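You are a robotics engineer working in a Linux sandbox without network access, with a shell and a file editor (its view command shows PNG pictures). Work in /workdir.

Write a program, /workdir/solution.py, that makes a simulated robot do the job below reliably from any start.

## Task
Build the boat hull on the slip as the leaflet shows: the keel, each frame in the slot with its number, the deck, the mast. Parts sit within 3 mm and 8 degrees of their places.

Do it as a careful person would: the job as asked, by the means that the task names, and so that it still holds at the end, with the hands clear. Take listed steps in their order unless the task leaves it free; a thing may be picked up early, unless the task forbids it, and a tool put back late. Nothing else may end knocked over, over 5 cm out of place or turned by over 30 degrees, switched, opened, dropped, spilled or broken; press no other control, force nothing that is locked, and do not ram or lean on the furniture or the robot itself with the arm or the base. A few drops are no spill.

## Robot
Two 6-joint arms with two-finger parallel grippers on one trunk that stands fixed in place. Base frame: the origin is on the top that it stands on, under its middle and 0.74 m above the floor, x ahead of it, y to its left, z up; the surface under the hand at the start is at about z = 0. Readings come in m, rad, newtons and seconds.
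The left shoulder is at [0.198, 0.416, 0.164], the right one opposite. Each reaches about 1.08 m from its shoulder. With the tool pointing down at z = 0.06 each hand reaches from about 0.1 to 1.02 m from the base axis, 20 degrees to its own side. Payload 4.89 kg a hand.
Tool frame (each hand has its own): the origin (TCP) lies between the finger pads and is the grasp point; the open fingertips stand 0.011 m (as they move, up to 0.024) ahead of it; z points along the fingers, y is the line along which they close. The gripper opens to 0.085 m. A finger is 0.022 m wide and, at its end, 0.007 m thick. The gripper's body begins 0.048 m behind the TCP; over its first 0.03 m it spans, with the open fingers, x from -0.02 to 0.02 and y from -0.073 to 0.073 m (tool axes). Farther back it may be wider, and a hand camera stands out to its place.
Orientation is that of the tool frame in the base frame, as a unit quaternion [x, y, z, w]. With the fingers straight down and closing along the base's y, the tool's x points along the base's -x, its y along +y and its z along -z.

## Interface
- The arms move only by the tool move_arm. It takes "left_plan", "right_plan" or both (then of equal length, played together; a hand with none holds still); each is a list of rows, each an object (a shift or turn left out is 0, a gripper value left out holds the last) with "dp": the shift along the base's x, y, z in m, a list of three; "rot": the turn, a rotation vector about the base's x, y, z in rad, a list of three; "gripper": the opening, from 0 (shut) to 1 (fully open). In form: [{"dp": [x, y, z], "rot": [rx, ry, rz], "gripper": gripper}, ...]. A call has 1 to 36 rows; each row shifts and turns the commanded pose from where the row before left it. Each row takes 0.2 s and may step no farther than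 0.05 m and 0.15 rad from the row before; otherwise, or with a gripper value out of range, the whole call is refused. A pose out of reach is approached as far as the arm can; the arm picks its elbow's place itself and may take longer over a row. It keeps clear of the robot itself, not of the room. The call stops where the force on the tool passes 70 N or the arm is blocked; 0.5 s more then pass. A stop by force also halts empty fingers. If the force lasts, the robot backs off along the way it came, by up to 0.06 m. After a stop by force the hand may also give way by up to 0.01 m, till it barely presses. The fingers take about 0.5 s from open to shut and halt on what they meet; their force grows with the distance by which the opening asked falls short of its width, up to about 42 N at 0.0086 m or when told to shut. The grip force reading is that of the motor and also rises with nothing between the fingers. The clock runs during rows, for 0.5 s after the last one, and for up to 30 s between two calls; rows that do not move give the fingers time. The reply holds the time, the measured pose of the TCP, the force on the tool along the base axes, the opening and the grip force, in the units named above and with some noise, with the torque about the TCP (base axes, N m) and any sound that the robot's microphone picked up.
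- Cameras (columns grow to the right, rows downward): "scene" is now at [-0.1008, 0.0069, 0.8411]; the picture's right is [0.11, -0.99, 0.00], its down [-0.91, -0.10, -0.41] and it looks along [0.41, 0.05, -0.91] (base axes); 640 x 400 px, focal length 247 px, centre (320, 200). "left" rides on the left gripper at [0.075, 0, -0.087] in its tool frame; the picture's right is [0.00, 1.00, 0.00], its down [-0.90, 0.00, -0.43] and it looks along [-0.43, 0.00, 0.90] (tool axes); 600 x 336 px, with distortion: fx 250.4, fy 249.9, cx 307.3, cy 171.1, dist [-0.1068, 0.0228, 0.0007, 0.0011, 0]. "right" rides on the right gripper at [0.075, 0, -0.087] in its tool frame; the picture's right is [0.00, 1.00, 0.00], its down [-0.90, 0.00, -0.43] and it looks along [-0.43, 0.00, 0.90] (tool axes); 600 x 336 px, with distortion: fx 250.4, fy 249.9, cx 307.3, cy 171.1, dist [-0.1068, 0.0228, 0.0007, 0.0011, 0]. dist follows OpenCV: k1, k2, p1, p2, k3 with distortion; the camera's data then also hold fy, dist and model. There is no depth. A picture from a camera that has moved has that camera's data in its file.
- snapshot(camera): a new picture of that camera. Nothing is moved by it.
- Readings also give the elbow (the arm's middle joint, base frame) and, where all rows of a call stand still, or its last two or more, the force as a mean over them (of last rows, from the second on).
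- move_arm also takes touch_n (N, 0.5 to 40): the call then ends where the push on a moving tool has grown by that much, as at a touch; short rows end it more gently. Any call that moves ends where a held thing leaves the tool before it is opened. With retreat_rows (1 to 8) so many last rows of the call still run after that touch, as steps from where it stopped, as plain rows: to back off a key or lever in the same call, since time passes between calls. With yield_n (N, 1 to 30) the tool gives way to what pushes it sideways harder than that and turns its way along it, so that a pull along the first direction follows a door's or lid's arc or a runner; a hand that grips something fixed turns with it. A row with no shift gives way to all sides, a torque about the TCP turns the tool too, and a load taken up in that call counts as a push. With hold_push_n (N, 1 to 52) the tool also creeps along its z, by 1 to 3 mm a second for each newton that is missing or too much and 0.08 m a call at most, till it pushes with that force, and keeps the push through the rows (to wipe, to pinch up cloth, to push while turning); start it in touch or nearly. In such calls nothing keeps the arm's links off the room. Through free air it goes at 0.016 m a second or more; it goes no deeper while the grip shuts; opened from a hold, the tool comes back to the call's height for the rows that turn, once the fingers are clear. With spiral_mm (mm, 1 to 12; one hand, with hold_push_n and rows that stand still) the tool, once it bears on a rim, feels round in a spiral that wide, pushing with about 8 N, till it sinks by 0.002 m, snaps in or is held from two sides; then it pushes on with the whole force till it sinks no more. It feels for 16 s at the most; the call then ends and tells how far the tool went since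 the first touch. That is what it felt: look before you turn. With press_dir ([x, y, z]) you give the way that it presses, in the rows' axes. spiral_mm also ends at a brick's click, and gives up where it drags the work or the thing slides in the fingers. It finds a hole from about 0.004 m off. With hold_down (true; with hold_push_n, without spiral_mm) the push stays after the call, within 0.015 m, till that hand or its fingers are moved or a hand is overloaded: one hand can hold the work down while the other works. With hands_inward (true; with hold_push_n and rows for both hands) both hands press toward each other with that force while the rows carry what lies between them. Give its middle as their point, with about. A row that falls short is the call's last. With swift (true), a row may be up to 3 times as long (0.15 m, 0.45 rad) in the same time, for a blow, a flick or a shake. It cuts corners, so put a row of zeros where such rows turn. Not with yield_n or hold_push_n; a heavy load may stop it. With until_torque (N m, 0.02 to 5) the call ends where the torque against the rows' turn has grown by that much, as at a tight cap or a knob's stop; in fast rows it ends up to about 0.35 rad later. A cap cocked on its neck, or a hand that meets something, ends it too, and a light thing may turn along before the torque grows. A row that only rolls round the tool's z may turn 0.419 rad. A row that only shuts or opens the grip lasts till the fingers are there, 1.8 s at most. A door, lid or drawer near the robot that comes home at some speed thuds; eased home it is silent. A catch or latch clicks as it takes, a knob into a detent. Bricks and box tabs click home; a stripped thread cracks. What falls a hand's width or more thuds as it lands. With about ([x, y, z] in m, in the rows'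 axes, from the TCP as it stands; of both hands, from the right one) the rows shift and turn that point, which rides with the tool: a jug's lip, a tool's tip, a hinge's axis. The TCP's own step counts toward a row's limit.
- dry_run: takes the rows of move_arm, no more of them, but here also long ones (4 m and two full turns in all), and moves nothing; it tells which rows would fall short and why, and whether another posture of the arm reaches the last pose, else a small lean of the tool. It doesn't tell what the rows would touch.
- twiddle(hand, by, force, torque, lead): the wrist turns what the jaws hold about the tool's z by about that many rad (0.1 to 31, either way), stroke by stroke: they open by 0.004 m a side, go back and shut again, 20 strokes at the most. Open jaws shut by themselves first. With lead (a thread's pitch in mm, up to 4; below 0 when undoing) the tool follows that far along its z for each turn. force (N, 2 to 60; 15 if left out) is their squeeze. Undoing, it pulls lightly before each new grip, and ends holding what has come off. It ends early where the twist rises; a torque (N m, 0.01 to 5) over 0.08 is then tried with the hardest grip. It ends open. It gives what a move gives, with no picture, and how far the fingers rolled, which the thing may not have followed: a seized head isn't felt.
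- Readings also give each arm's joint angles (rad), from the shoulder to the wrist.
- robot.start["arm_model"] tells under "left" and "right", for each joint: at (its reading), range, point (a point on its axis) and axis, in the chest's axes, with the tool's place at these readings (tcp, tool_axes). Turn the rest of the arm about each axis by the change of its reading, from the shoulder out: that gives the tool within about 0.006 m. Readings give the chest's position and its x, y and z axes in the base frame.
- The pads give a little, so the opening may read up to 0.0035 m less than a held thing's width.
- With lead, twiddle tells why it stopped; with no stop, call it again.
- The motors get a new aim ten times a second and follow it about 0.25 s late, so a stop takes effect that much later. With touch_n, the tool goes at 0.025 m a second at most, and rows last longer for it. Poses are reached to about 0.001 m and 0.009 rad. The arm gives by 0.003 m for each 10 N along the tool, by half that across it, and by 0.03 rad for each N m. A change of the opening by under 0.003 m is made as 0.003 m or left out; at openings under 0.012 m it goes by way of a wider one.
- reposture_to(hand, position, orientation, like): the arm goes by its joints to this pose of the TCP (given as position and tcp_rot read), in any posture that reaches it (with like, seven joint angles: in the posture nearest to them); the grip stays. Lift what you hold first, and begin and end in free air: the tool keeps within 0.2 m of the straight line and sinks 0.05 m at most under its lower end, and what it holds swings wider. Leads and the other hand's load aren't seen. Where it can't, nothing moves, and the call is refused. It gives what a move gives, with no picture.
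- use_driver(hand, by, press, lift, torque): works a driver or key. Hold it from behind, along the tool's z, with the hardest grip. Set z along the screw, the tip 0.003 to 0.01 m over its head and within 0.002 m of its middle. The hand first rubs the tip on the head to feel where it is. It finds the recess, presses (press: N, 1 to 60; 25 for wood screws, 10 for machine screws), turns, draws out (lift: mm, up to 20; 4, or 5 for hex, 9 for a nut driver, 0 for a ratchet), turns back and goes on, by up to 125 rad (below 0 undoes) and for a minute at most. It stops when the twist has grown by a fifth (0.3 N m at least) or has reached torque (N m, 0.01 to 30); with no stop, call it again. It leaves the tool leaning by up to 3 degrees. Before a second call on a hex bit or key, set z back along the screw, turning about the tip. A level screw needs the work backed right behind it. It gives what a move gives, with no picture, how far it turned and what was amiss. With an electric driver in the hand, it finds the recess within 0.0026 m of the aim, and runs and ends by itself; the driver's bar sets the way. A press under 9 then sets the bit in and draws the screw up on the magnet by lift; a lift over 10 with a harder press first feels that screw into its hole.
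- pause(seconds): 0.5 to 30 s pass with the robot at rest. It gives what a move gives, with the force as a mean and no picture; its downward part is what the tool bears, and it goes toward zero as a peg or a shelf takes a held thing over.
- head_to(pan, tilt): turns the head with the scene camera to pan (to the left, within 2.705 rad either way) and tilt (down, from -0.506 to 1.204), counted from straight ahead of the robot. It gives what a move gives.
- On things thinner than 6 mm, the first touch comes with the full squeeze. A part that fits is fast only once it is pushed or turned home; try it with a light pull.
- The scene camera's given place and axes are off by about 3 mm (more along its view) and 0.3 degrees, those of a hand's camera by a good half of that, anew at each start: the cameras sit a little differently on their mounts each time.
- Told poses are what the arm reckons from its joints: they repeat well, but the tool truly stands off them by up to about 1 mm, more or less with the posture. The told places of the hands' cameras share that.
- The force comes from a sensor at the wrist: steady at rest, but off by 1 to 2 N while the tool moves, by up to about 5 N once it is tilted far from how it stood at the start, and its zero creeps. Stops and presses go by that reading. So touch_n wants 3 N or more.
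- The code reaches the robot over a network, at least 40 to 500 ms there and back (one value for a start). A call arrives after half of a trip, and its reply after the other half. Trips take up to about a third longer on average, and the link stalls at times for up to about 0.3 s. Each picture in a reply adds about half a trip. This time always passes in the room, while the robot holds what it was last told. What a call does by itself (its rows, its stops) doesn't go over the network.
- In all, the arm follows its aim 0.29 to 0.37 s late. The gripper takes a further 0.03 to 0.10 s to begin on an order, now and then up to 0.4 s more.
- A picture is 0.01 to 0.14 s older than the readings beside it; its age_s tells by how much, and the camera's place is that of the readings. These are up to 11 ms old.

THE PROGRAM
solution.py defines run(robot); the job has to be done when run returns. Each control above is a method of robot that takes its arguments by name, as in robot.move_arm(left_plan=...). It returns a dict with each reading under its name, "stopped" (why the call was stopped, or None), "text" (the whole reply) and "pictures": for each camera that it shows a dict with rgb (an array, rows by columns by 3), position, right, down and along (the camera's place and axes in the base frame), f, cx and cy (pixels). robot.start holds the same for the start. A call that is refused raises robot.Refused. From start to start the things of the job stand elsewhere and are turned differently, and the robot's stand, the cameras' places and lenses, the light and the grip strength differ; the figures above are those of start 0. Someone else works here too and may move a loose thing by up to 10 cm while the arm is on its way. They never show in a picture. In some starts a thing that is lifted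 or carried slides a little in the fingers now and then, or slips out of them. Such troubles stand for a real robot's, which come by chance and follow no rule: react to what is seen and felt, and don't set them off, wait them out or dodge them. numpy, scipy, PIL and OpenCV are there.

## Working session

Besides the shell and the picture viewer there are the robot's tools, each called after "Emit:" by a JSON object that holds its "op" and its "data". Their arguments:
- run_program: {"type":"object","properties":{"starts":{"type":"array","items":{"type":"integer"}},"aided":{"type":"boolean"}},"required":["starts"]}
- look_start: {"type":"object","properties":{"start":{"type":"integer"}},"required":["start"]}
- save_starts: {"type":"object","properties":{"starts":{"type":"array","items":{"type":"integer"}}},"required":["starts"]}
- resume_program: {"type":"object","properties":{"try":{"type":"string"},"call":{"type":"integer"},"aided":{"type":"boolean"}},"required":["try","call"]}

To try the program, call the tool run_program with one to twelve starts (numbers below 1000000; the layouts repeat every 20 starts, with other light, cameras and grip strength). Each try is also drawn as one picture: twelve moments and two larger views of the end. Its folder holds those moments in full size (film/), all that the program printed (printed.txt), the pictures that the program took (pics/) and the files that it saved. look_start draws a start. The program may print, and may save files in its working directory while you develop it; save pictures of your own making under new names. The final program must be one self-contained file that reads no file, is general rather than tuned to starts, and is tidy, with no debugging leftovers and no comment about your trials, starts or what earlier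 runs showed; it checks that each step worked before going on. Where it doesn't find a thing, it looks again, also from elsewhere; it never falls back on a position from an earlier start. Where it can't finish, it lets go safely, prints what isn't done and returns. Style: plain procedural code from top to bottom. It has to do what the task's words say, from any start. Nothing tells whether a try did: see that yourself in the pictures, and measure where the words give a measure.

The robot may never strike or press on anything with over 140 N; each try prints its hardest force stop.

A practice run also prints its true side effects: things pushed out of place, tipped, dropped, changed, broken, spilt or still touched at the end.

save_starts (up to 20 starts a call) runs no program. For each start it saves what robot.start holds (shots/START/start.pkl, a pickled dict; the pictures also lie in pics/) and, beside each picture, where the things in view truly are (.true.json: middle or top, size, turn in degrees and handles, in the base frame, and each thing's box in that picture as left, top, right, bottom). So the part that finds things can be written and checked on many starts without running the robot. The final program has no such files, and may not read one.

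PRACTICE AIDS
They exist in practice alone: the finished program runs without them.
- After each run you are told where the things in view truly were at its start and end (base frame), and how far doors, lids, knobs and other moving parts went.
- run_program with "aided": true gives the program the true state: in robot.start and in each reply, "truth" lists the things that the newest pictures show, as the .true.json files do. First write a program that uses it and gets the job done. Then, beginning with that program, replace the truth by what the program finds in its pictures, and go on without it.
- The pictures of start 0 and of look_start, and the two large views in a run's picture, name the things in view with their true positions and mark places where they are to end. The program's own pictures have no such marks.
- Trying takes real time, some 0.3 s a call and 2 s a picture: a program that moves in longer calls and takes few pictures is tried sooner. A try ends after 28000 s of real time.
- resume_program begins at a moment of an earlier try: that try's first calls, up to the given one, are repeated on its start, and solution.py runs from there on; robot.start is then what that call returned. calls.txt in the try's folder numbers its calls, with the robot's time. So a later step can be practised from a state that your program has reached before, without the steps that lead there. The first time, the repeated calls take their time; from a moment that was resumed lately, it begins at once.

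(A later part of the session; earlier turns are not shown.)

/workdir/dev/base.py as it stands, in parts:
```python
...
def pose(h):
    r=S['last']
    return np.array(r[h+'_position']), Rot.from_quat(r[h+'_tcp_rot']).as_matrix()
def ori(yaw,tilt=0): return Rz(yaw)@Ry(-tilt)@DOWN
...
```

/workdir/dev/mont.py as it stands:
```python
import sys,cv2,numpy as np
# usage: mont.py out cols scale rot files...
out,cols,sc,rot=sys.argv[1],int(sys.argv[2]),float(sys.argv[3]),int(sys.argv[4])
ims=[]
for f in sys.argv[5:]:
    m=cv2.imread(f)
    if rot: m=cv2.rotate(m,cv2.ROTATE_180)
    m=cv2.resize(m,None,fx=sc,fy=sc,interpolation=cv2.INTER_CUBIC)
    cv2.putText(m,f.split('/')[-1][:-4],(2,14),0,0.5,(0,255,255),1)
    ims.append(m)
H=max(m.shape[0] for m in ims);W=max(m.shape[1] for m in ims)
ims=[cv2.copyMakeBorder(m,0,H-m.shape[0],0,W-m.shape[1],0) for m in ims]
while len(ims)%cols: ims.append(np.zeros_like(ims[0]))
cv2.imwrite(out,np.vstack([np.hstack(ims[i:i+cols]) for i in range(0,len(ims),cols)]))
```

Emit:
{"op": "run_program", "data": {"starts": [19], "aided": true}}

```text
start 19: the program crashed; ended at 117 s after 95 calls; force stops 0; side effects: none; picture: runs/004_start19/film.png
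truly, at the start (base frame, m): building slip middle [0.351, 0.001, 0.025], turned -106.0 degrees; boat keel middle [0.366, -0.214, 0.051], turned 0.0 degrees; bow frame middle [0.386, 0.321, 0.038], turned -62.0 degrees; fore frame middle [0.264, 0.256, 0.038], turned -62.0 degrees; midship frame middle [0.427, 0.343, 0.038], turned -62.0 degrees; aft frame middle [0.345, 0.3, 0.038], turned -62.0 degrees; stern frame middle [0.305, 0.278, 0.038], turned -62.0 degrees; boat deck middle [0.435, -0.357, 0.021], turned 161.0 degrees; boat mast middle [0.239, -0.36, 0.099], turned -90.0 degrees; frame rack board middle [0.345, 0.3, 0.016], turned -62.0 degrees; leaflet middle [0.631, 0.047, 0.133], turned -91.0 degrees; pear bowl blank middle [0.68, 0.465, 0.021], turned -171.0 degrees; oak bowl blank middle [0.665, 0.585, 0.017], turned -126.0 degrees; keel and deck board middle [0.365, -0.28, 0.017], turned -90.0 degrees
truly, at the end (base frame, m): building slip middle [0.351, 0.001, 0.025], turned -106.0 degrees; boat keel middle [0.366, -0.214, 0.051], turned 0.0 degrees; bow frame middle [0.386, 0.321, 0.038], turned -62.0 degrees; fore frame middle [0.264, 0.256, 0.038], turned -62.0 degrees; midship frame middle [0.427, 0.343, 0.038], turned -62.0 degrees; aft frame middle [0.345, 0.3, 0.038], turned -62.0 degrees; stern frame middle [0.305, 0.278, 0.038], turned -62.0 degrees; boat deck middle [0.435, -0.357, 0.021], turned 161.0 degrees; boat mast middle [0.239, -0.36, 0.099], turned -90.0 degrees; frame rack board middle [0.345, 0.3, 0.016], turned -62.0 degrees; leaflet middle [0.569, 0.935, 0.303], turned -90.0 degrees; leaflet middle [0.631, 0.047, 0.133], turned -91.0 degrees; oak bowl blank middle [0.665, 0.585, 0.017], turned -126.0 degrees; pear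 bowl blank middle [0.68, 0.465, 0.021], turned -171.0 degrees
, 2.168]
keel_sideall [ 0.366 -0.131  0.127] [0.3657, -0.1305, 0.1271] [0.707, 0.23, 0.0, 1.918, 1.691, 2.056, 2.396]
keel_obl0 [ 0.256 -0.22   0.128] [0.2555, -0.2207, 0.1266] [0.297, -0.518, 0.0, 2.522, 2.004, 1.573, 1.866]
keel_obl1 [ 0.366 -0.22   0.128] [0.3662, -0.2205, 0.1274] [0.197, -0.216, 0.0, 2.351, 2.131, 1.564, 1.775]
keel_obl2 [ 0.476 -0.22   0.128] [0.4759, -0.2203, 0.1267] [0.155, 0.042, 0.0, 2.122, 2.159, 1.574, 1.723]
keel_top0 [ 0.286 -0.214  0.129] [0.2865, -0.2146, 0.1291] [0.208, -0.155, 0.0, 2.243, 1.653, 1.487, 0.185]
keel_top1 [ 0.426 -0.214  0.129] [0.4266, -0.2135, 0.1287] [0.147, 0.152, 0.0, 1.937, 1.653, 1.501, 0.133]
keel_top2 [ 0.506 -0.214  0.129] [0.5071, -0.2145, 0.1296] [0.129, 0.318, 0.0, 1.721, 1.597, 1.52, 0.113]
deck_all [ 0.463 -0.367  0.199] [0.4632, -0.3667, 0.1994] [-0.232, 0.049, 0.0, 1.854, 1.468, 1.527, 0.091]
deck_obl [ 0.429 -0.355  0.105] [0.4287, -0.3554, 0.1052] [-0.19, -0.145, 0.0, 2.363, 2.215, 1.574, 0.14]
deck_aft [ 0.558 -0.399  0.079] [0.5573, -0.3996, 0.0797] [-0.248, 0.389, 0.0, 1.765, 1.717, 1.538, 0.075]
deck_all2 [ 0.425 -0.385  0.139] [0.426, -0.3846, 0.1399] [-0.59, -0.3, 0.0, 2.403, 1.981, 1.15, 1.288]
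deck_side [ 0.44  -0.343  0.104] [0.4405, -0.3428, 0.1026] [-0.093, -0.073, 0.0, 2.311, 2.215, 1.663, 1.812]
mast_top [ 0.239 -0.324  0.216] [0.2395, -0.3247, 0.2159] [0.436, -0.539, 0.0, 2.328, 1.51, 2.107, 2.082]
mast_all [ 0.239 -0.284  0.199] [0.2387, -0.2831, 0.1993] [0.438, -0.543, 0.0, 2.34, 1.616, 1.934, 2.04]
frame_front [0.245 0.246 0.099] [0.2774, 0.2182, 0.1888] [1.084, 0.394, 0.0, 1.564, 2.129, 1.686, 0.583]
Traceback (most recent call last):
  File "solution.py", line 101, in run
    look(robot,h,W(f,0,0.03,0.06),yf,-0.44,0.16,'frame_top')
    ~~~~^^^^^^^^^^^^^^^^^^^^^^^^^^^^^^^^^^^^^^^^^^^^^^^^^^^^
  File "solution.py", line 51, in look
    r=go(robot,h,p,yaw,tilt)
  File "solution.py", line 30, in go
    r=note(robot.move_arm(**{h+'_plan':rows[i:i+36]},**kw))
           ~~~~~~~~~~~~~~^^^^^^^^^^^^^^^^^^^^^^^^^^^^^^^^^
Refused: row 1 steps farther than a row can; nothing moved
```

```bash
cd /workdir; R=runs/004_start19; cat $R/printed.txt | head -20; python3 dev/mont.py tmp/a.png 2 1.5 1 $R/slip_top?.png $R/slip_side?.png;  python3 dev/mont.py tmp/b.png 2 1.5 1 $R/keel_side?.png $R/keel_sideall.png $R/keel_obl1.png
```

```text
slip_top0 [0.41  0.098 0.079] [0.4105, 0.0985, 0.0797] [0.625, 0.539, 0.0, 1.573, 1.833, 1.227, 0.855]
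slip_top1 [ 0.38  -0.007  0.079] [0.3792, -0.0078, 0.0791] [0.503, 0.34, 0.0, 1.874, 1.897, 1.262, 0.733]
slip_top2 [ 0.35  -0.113  0.079] [0.3504, -0.1136, 0.0794] [0.333, 0.148, 0.0, 2.115, 1.901, 1.318, 0.567]
slip_side0 [ 0.297 -0.067  0.088] [0.2977, -0.0668, 0.0889] [0.944, 0.11, 0.0, 2.381, 2.697, 2.086, 1.171]
slip_side1 [0.319 0.01  0.088] [0.3192, 0.0099, 0.0878] [1.004, 0.265, 0.0, 2.164, 2.601, 2.096, 1.237]
slip_side2 [0.35  0.116 0.088] [0.3497, 0.1157, 0.0874] [1.056, 0.466, 0.0, 1.843, 2.447, 2.103, 1.297]
slip_bow [ 0.332 -0.065  0.086] [0.3317, -0.0658, 0.0846] [0.674, 0.161, 0.0, 2.087, 2.084, 1.681, 2.532]
slip_stern [0.381 0.106 0.096] [0.3821, 0.1042, 0.097] [0.761, 0.358, 0.0, 1.887, 2.414, 1.471, -0.529]
keel_side0 [ 0.256 -0.184  0.115] [0.2555, -0.1842, 0.1147] [0.785, 0.016, 0.0, 2.199, 1.719, 2.021, 2.466]
keel_side1 [ 0.336 -0.184  0.115] [0.3362, -0.1843, 0.1138] [0.654, 0.12, 0.0, 2.1, 1.778, 2.066, 2.344]
keel_side2 [ 0.406 -0.184  0.115] [0.4061, -0.1839, 0.1145] [0.571, 0.22, 0.0, 1.988, 1.81, 2.101, 2.257]
keel_side3 [ 0.476 -0.184  0.115] [0.4764, -0.1849, 0.1148] [0.499, 0.318, 0.0, 1.864, 1.836, 2.124, 2.168]
keel_sideall [ 0.366 -0.131  0.127] [0.3657, -0.1305, 0.1271] [0.707, 0.23, 0.0, 1.918, 1.691, 2.056, 2.396]
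keel_obl0 [ 0.256 -0.22   0.128] [0.2555, -0.2207, 0.1266] [0.297, -0.518, 0.0, 2.522, 2.004, 1.573, 1.866]
keel_obl1 [ 0.366 -0.22   0.128] [0.3662, -0.2205, 0.1274] [0.197, -0.216, 0.0, 2.351, 2.131, 1.564, 1.775]
keel_obl2 [ 0.476 -0.22   0.128] [0.4759, -0.2203, 0.1267] [0.155, 0.042, 0.0, 2.122, 2.159, 1.574, 1.723]
keel_top0 [ 0.286 -0.214  0.129] [0.2865, -0.2146, 0.1291] [0.208, -0.155, 0.0, 2.243, 1.653, 1.487, 0.185]
keel_top1 [ 0.426 -0.214  0.129] [0.4266, -0.2135, 0.1287] [0.147, 0.152, 0.0, 1.937, 1.653, 1.501, 0.133]
keel_top2 [ 0.506 -0.214  0.129] [0.5071, -0.2145, 0.1296] [0.129, 0.318, 0.0, 1.721, 1.597, 1.52, 0.113]
deck_all [ 0.463 -0.367  0.199] [0.4632, -0.3667, 0.1994] [-0.232, 0.049, 0.0, 1.854, 1.468, 1.527, 0.091]
```

View /workdir/tmp/a.png

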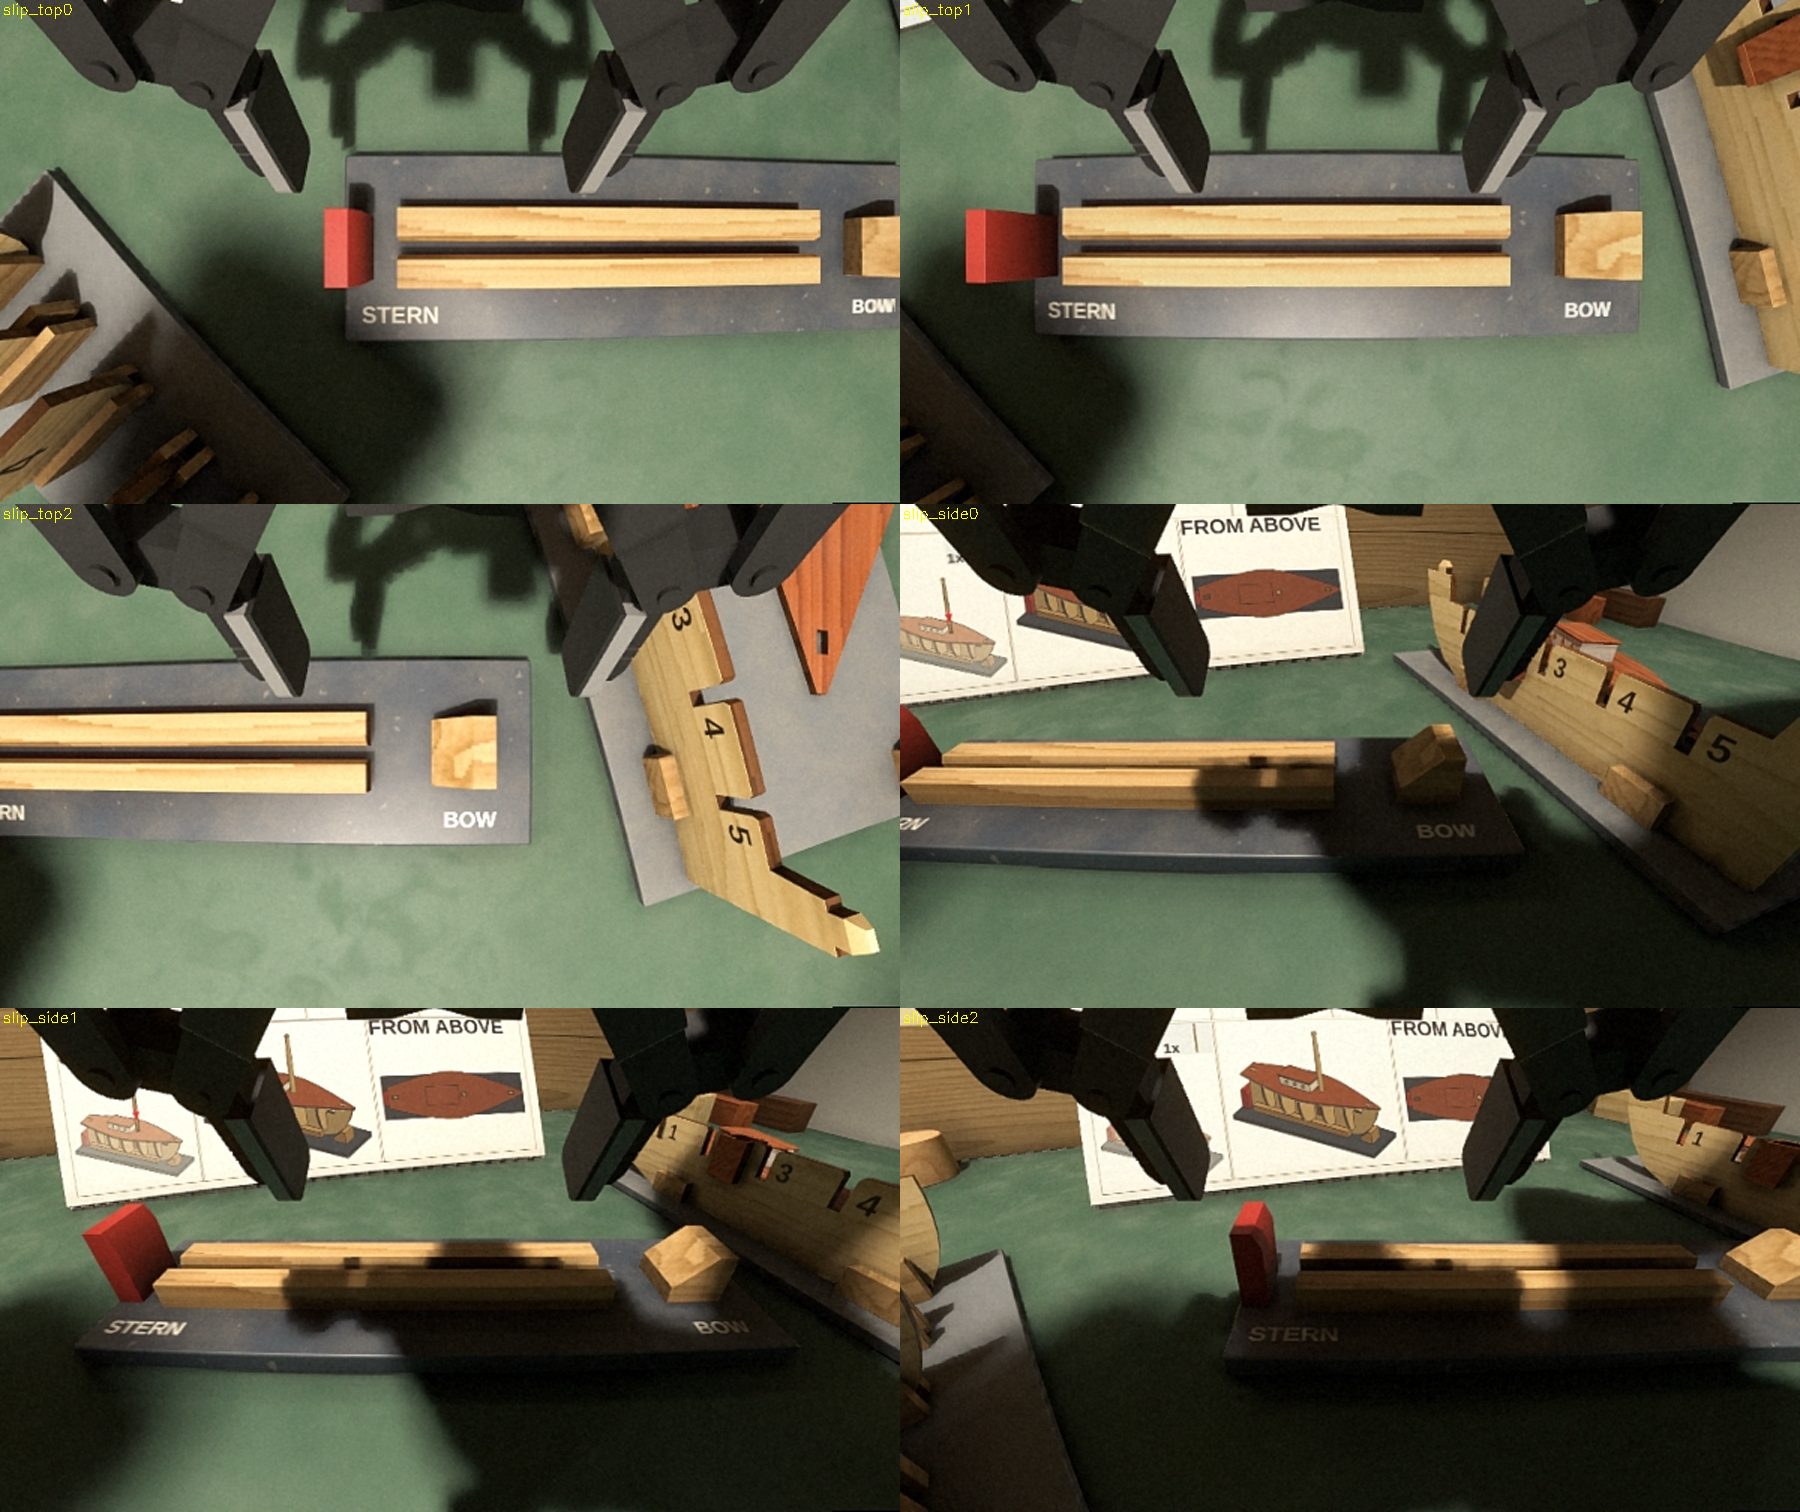

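View /workdir/tmp/b.png

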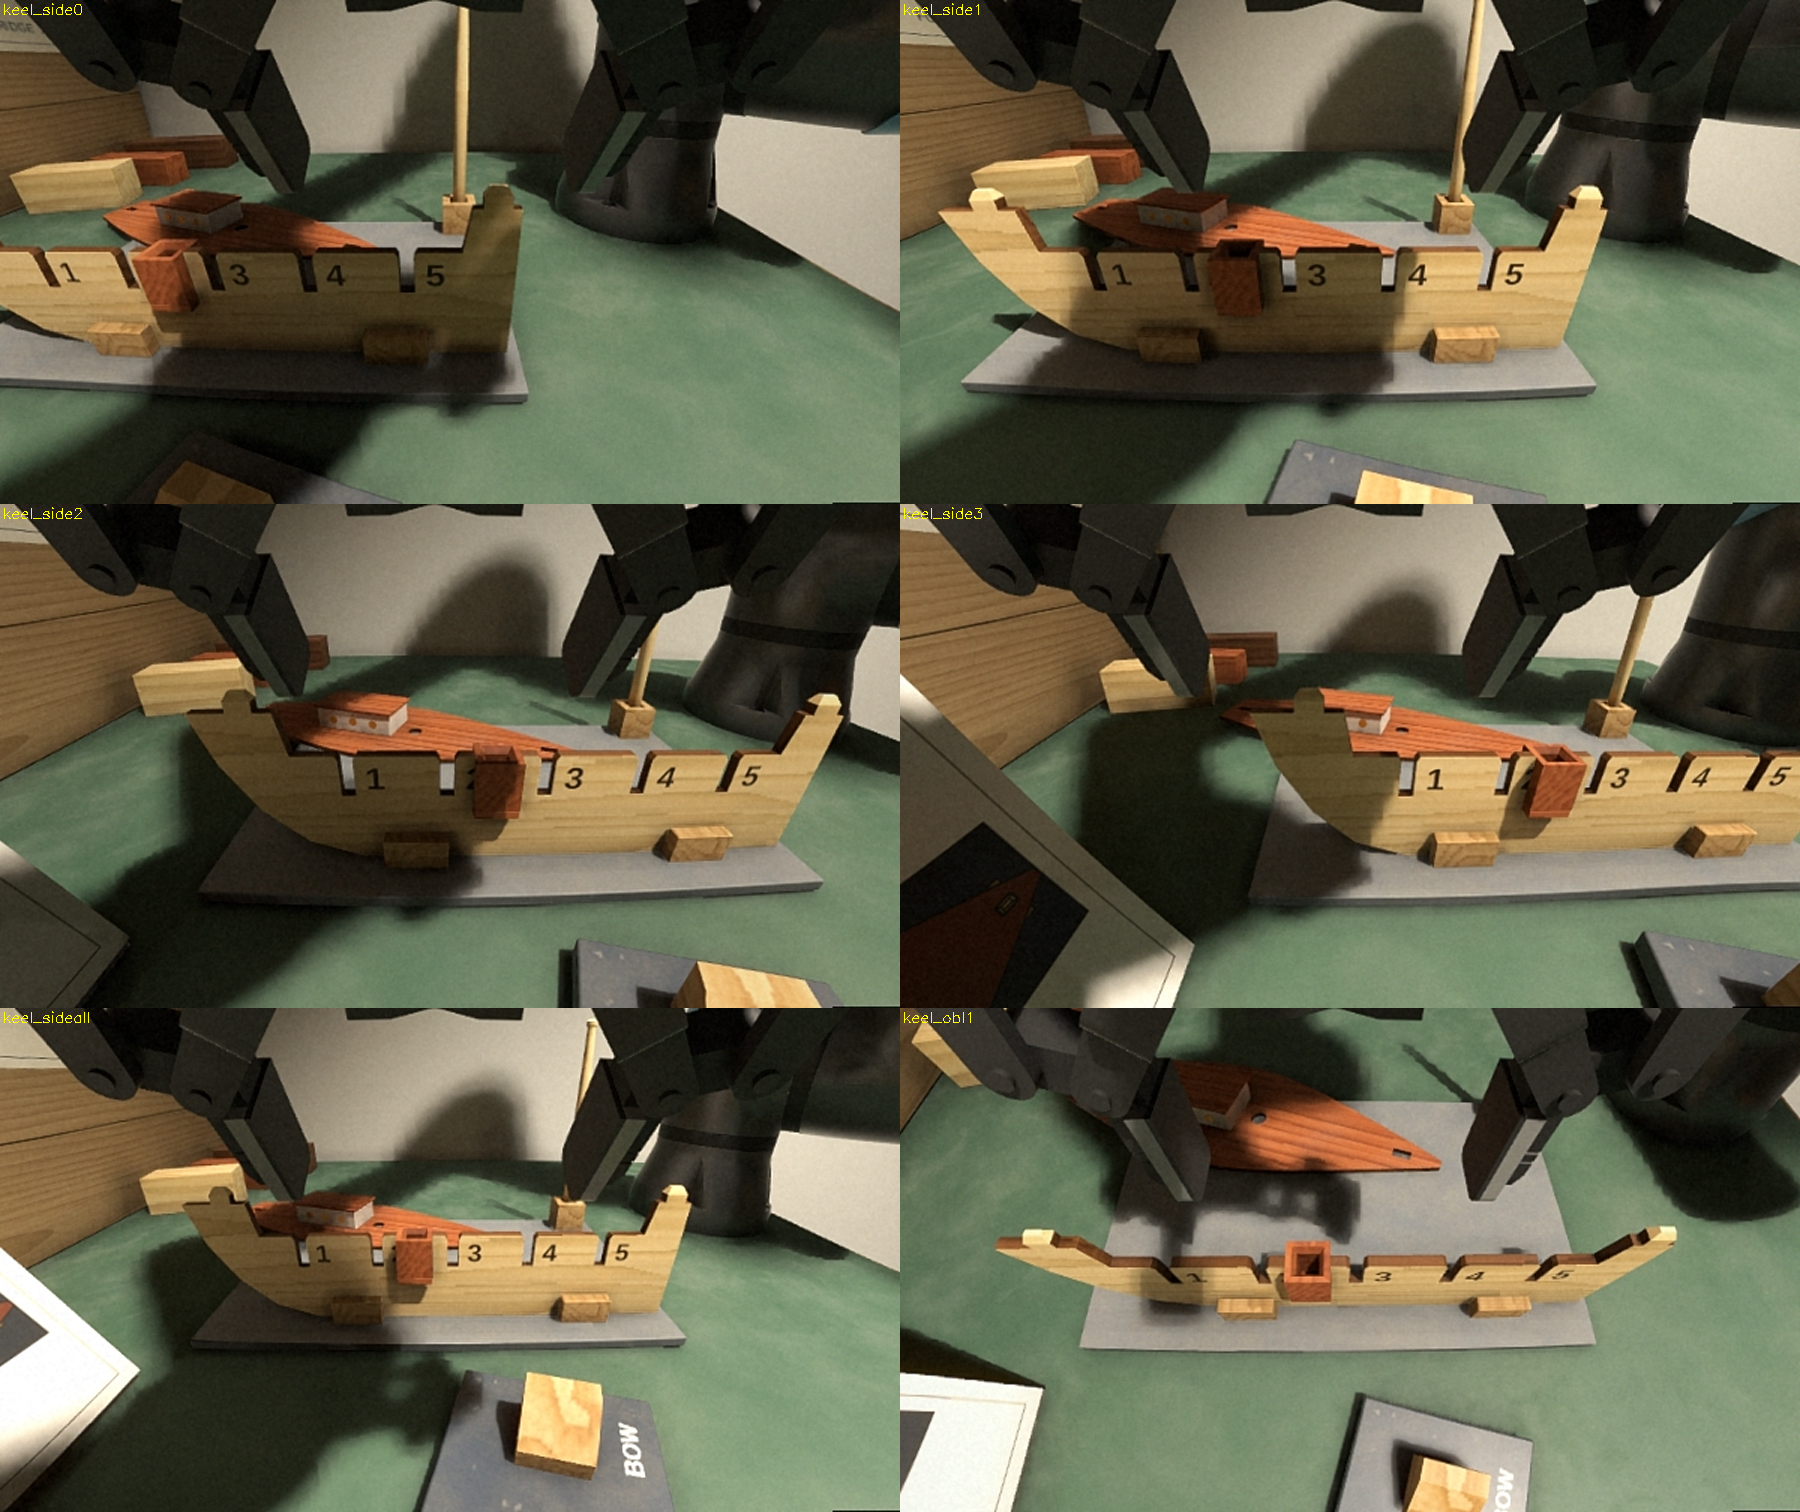

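```bash
cd /workdir; cat > dev/geo.py <<'EOF'
import numpy as np, cv2, pickle
from scipy.spatial.transform import Rotation as Rot
def Rz(a): return Rot.from_rotvec([0,0,a]).as_matrix()
def load(f): return pickle.load(open(f,'rb'))
def project(pic,P):
    d=np.asarray(P,float)-pic['position']
    z=d@pic['along']; x=d@pic['right']/z; y=d@pic['down']/z
    if 'dist' in pic:
        k1,k2,p1,p2,k3=pic['dist']; r2=x*x+y*y; g=1+r2*(k1+r2*(k2+r2*k3))
        x,y=x*g+2*p1*x*y+p2*(r2+2*x*x), y*g+p1*(r2+2*y*y)+2*p2*x*y
    return np.stack([pic['f']*x+pic['cx'],pic.get('fy',pic['f'])*y+pic['cy']],-1)
def rect(pic,o,u,v,ur,vr,ppm=6,grid=10,gain=1.0):
    # plane through o, axes u (right), v (up); ranges in mm
    us=(np.arange(int((ur[1]-ur[0])*ppm))/ppm+ur[0])/1000; vs=(vr[1]-np.arange(int((vr[1]-vr[0])*ppm))/ppm)/1000
    P=np.array(o)+us[None,:,None]*np.array(u)+vs[:,None,None]*np.array(v)
    q=project(pic,P).astype(np.float32)
    im=cv2.remap(pic['rgb'][:,:,::-1].copy(),q[...,0],q[...,1],cv2.INTER_CUBIC)
    im=(255*(im/255.)**(1/gain)).astype(np.uint8)
    if grid:
        ov=im.copy()
        for a in range(int(np.ceil(ur[0]/grid))*grid,int(ur[1]),grid):
            x=int(round((a-ur[0])*ppm)); cv2.line(ov,(x,0),(x,im.shape[0]),(255,255,0),1)
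        for a in range(int(np.ceil(vr[0]/grid))*grid,int(vr[1]),grid):
            y=int(round((vr[1]-a)*ppm)); cv2.line(ov,(0,y),(im.shape[1],y),(255,255,0),1)
        im=cv2.addWeighted(im,0.65,ov,0.35,0)
        for a in range(int(np.ceil(ur[0]/grid))*grid,int(ur[1]),grid):
            cv2.putText(im,str(a),(int((a-ur[0])*ppm)+1,10),0,0.35,(0,255,255),1)
        for a in range(int(np.ceil(vr[0]/grid))*grid,int(vr[1]),grid):
            cv2.putText(im,str(a),(1,int((vr[1]-a)*ppm)-1),0,0.35,(0,255,255),1)
    return im
EOF
python3 - <<'EOF'
import sys; sys.path.insert(0,'dev')
from geo import *
R='runs/004_start19/'
ims=[]
for n in ['keel_side1','keel_side2']:
    p=load(R+n+'.pkl')
    ims.append(rect(p,[0.366,-0.214+0.003,0.008],[1,0,0],[0,0,1],(-150,150),(-8,92),gain=1.4))
cv2.imwrite('tmp/a.png',np.vstack(ims))
print(p['reply'].keys(), p['tcp'], p['position'], p['right'],p['down'],p['along'])
EOF
R=runs/004_start19; python3 dev/mont.py tmp/b.png 2 1.5 1 $R/deck_all.png $R/deck_obl.png $R/deck_all2.png $R/deck_side.png $R/mast_top.png $R/mast_all.png
```

```text
dict_keys(['stopped', 'text', 'taken']) (array([ 0.4056, -0.1839,  0.1146]), array([[ 0.00177608,  0.999992  , -0.00358416],
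       [ 0.79568301, -0.00358416, -0.60570265],
       [-0.60571065, -0.00177608, -0.79568301]])) [ 0.4065 -0.0716  0.1389] [ 1.0e+00 -4.1e-03 -5.0e-04] [-0.0015 -0.4557  0.8901] [-0.0039 -0.8901 -0.4557]
```

View /workdir/tmp/a.png

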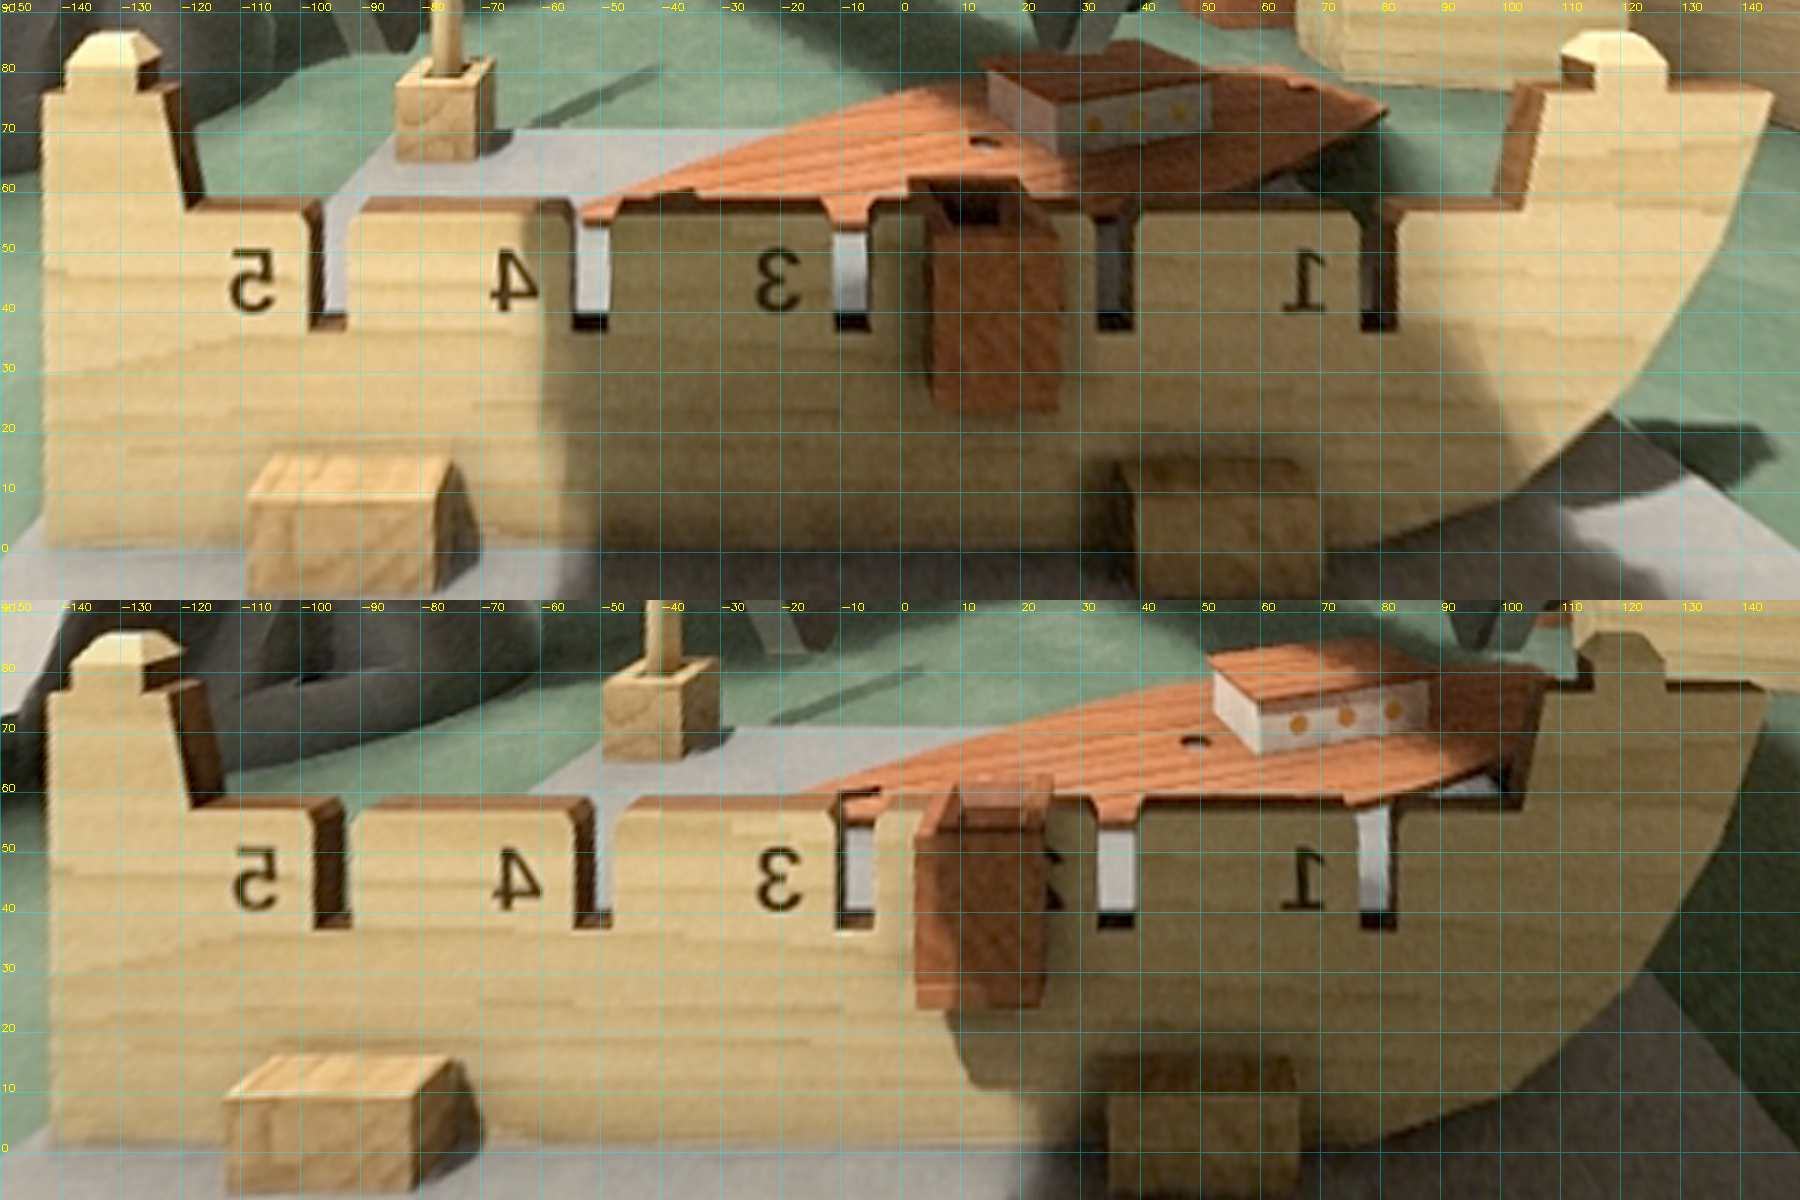

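View /workdir/tmp/b.png

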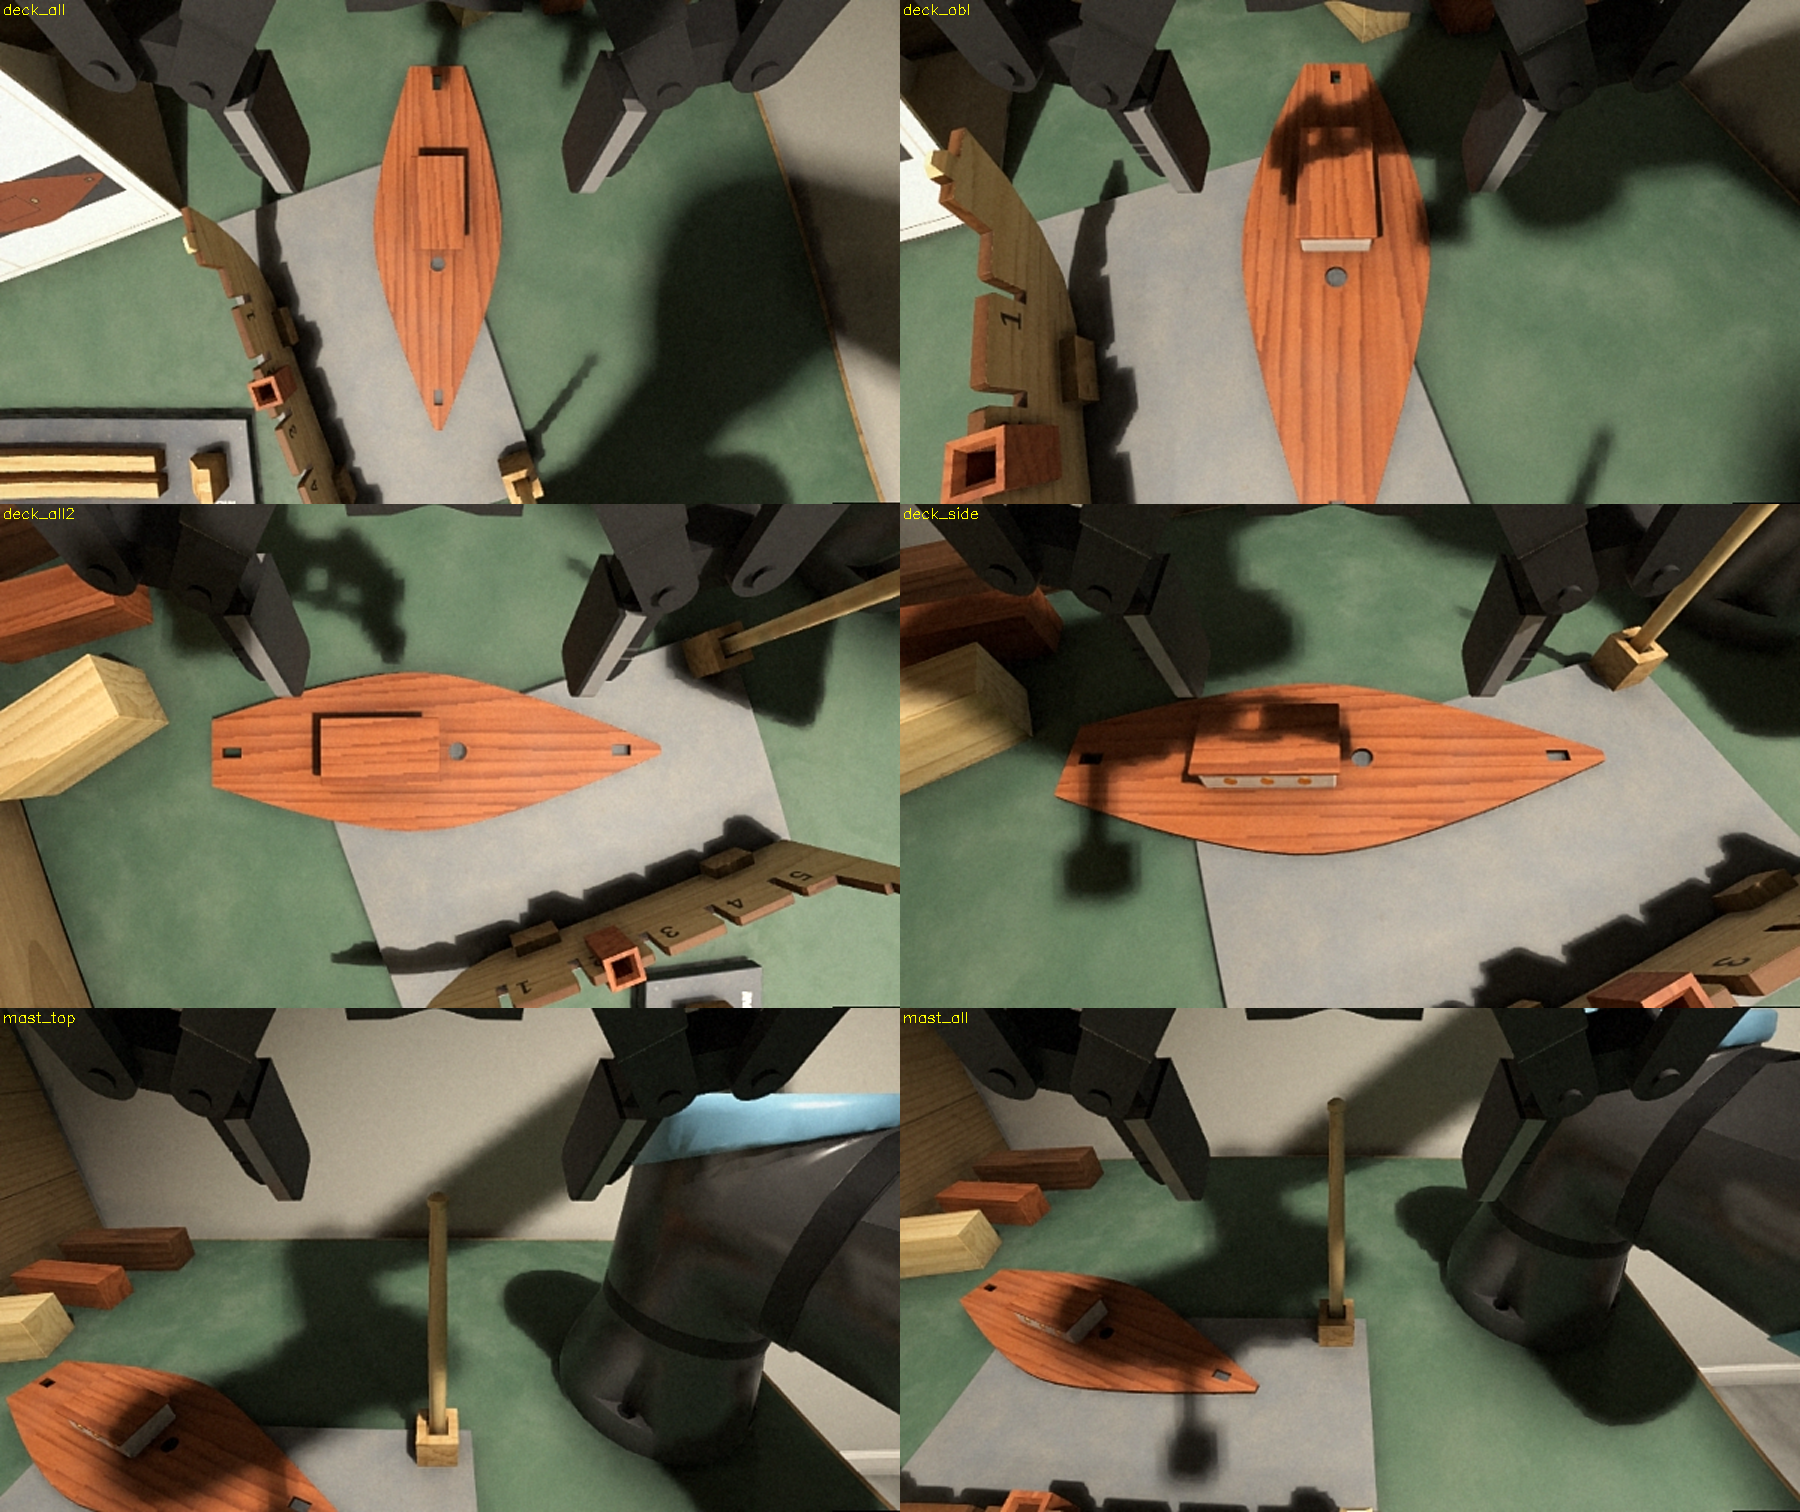

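```bash
cd /workdir; python3 - <<'EOF'
import sys; sys.path.insert(0,'dev')
from geo import *
R='runs/004_start19/'
ims=[]
A=Rz(np.radians(-106)); c=np.array([0.351,0.001,0])
p=load(R+'slip_top1.pkl')
ims.append(rect(p,c+[0,0,0.022],A[:,0],A[:,1],(-165,165),(-50,50),ppm=5.5,gain=1.2))
p=load(R+'slip_side1.pkl')
ims.append(rect(p,c+A[:,1]*-0.018,A[:,0],[0,0,1],(-165,165),(-10,65),ppm=5.5,gain=1.7))
A=Rz(np.radians(161)); c=np.array([0.435,-0.357,0])
p=load(R+'deck_all2.pkl')
ims.append(rect(p,c+[0,0,0.012],A[:,0],A[:,1],(-165,165),(-55,55),ppm=5.5,gain=1.))
cv2.imwrite('tmp/a.png',np.vstack(ims))
def crop(n,x0,y0,x1,y1,s,g=1.5):
    m=cv2.rotate(cv2.imread(R+n+'.png'),cv2.ROTATE_180)[y0:y1,x0:x1]
    m=(255*(m/255.)**(1/g)).astype(np.uint8)
    return cv2.resize(m,(600,400),interpolation=cv2.INTER_CUBIC)
cv2.imwrite('tmp/b.png',np.vstack([np.hstack([crop('slip_bow',200,100,410,240,0),crop('slip_stern',200,80,410,220,0),crop('slip_side2',190,110,340,210,0)]),
 np.hstack([crop('slip_side0',260,125,410,225,0),crop('keel_top1',220,110,370,210,0),crop('keel_top2',220,110,370,210,0)])]))
EOF
```

```text
(no output)
```

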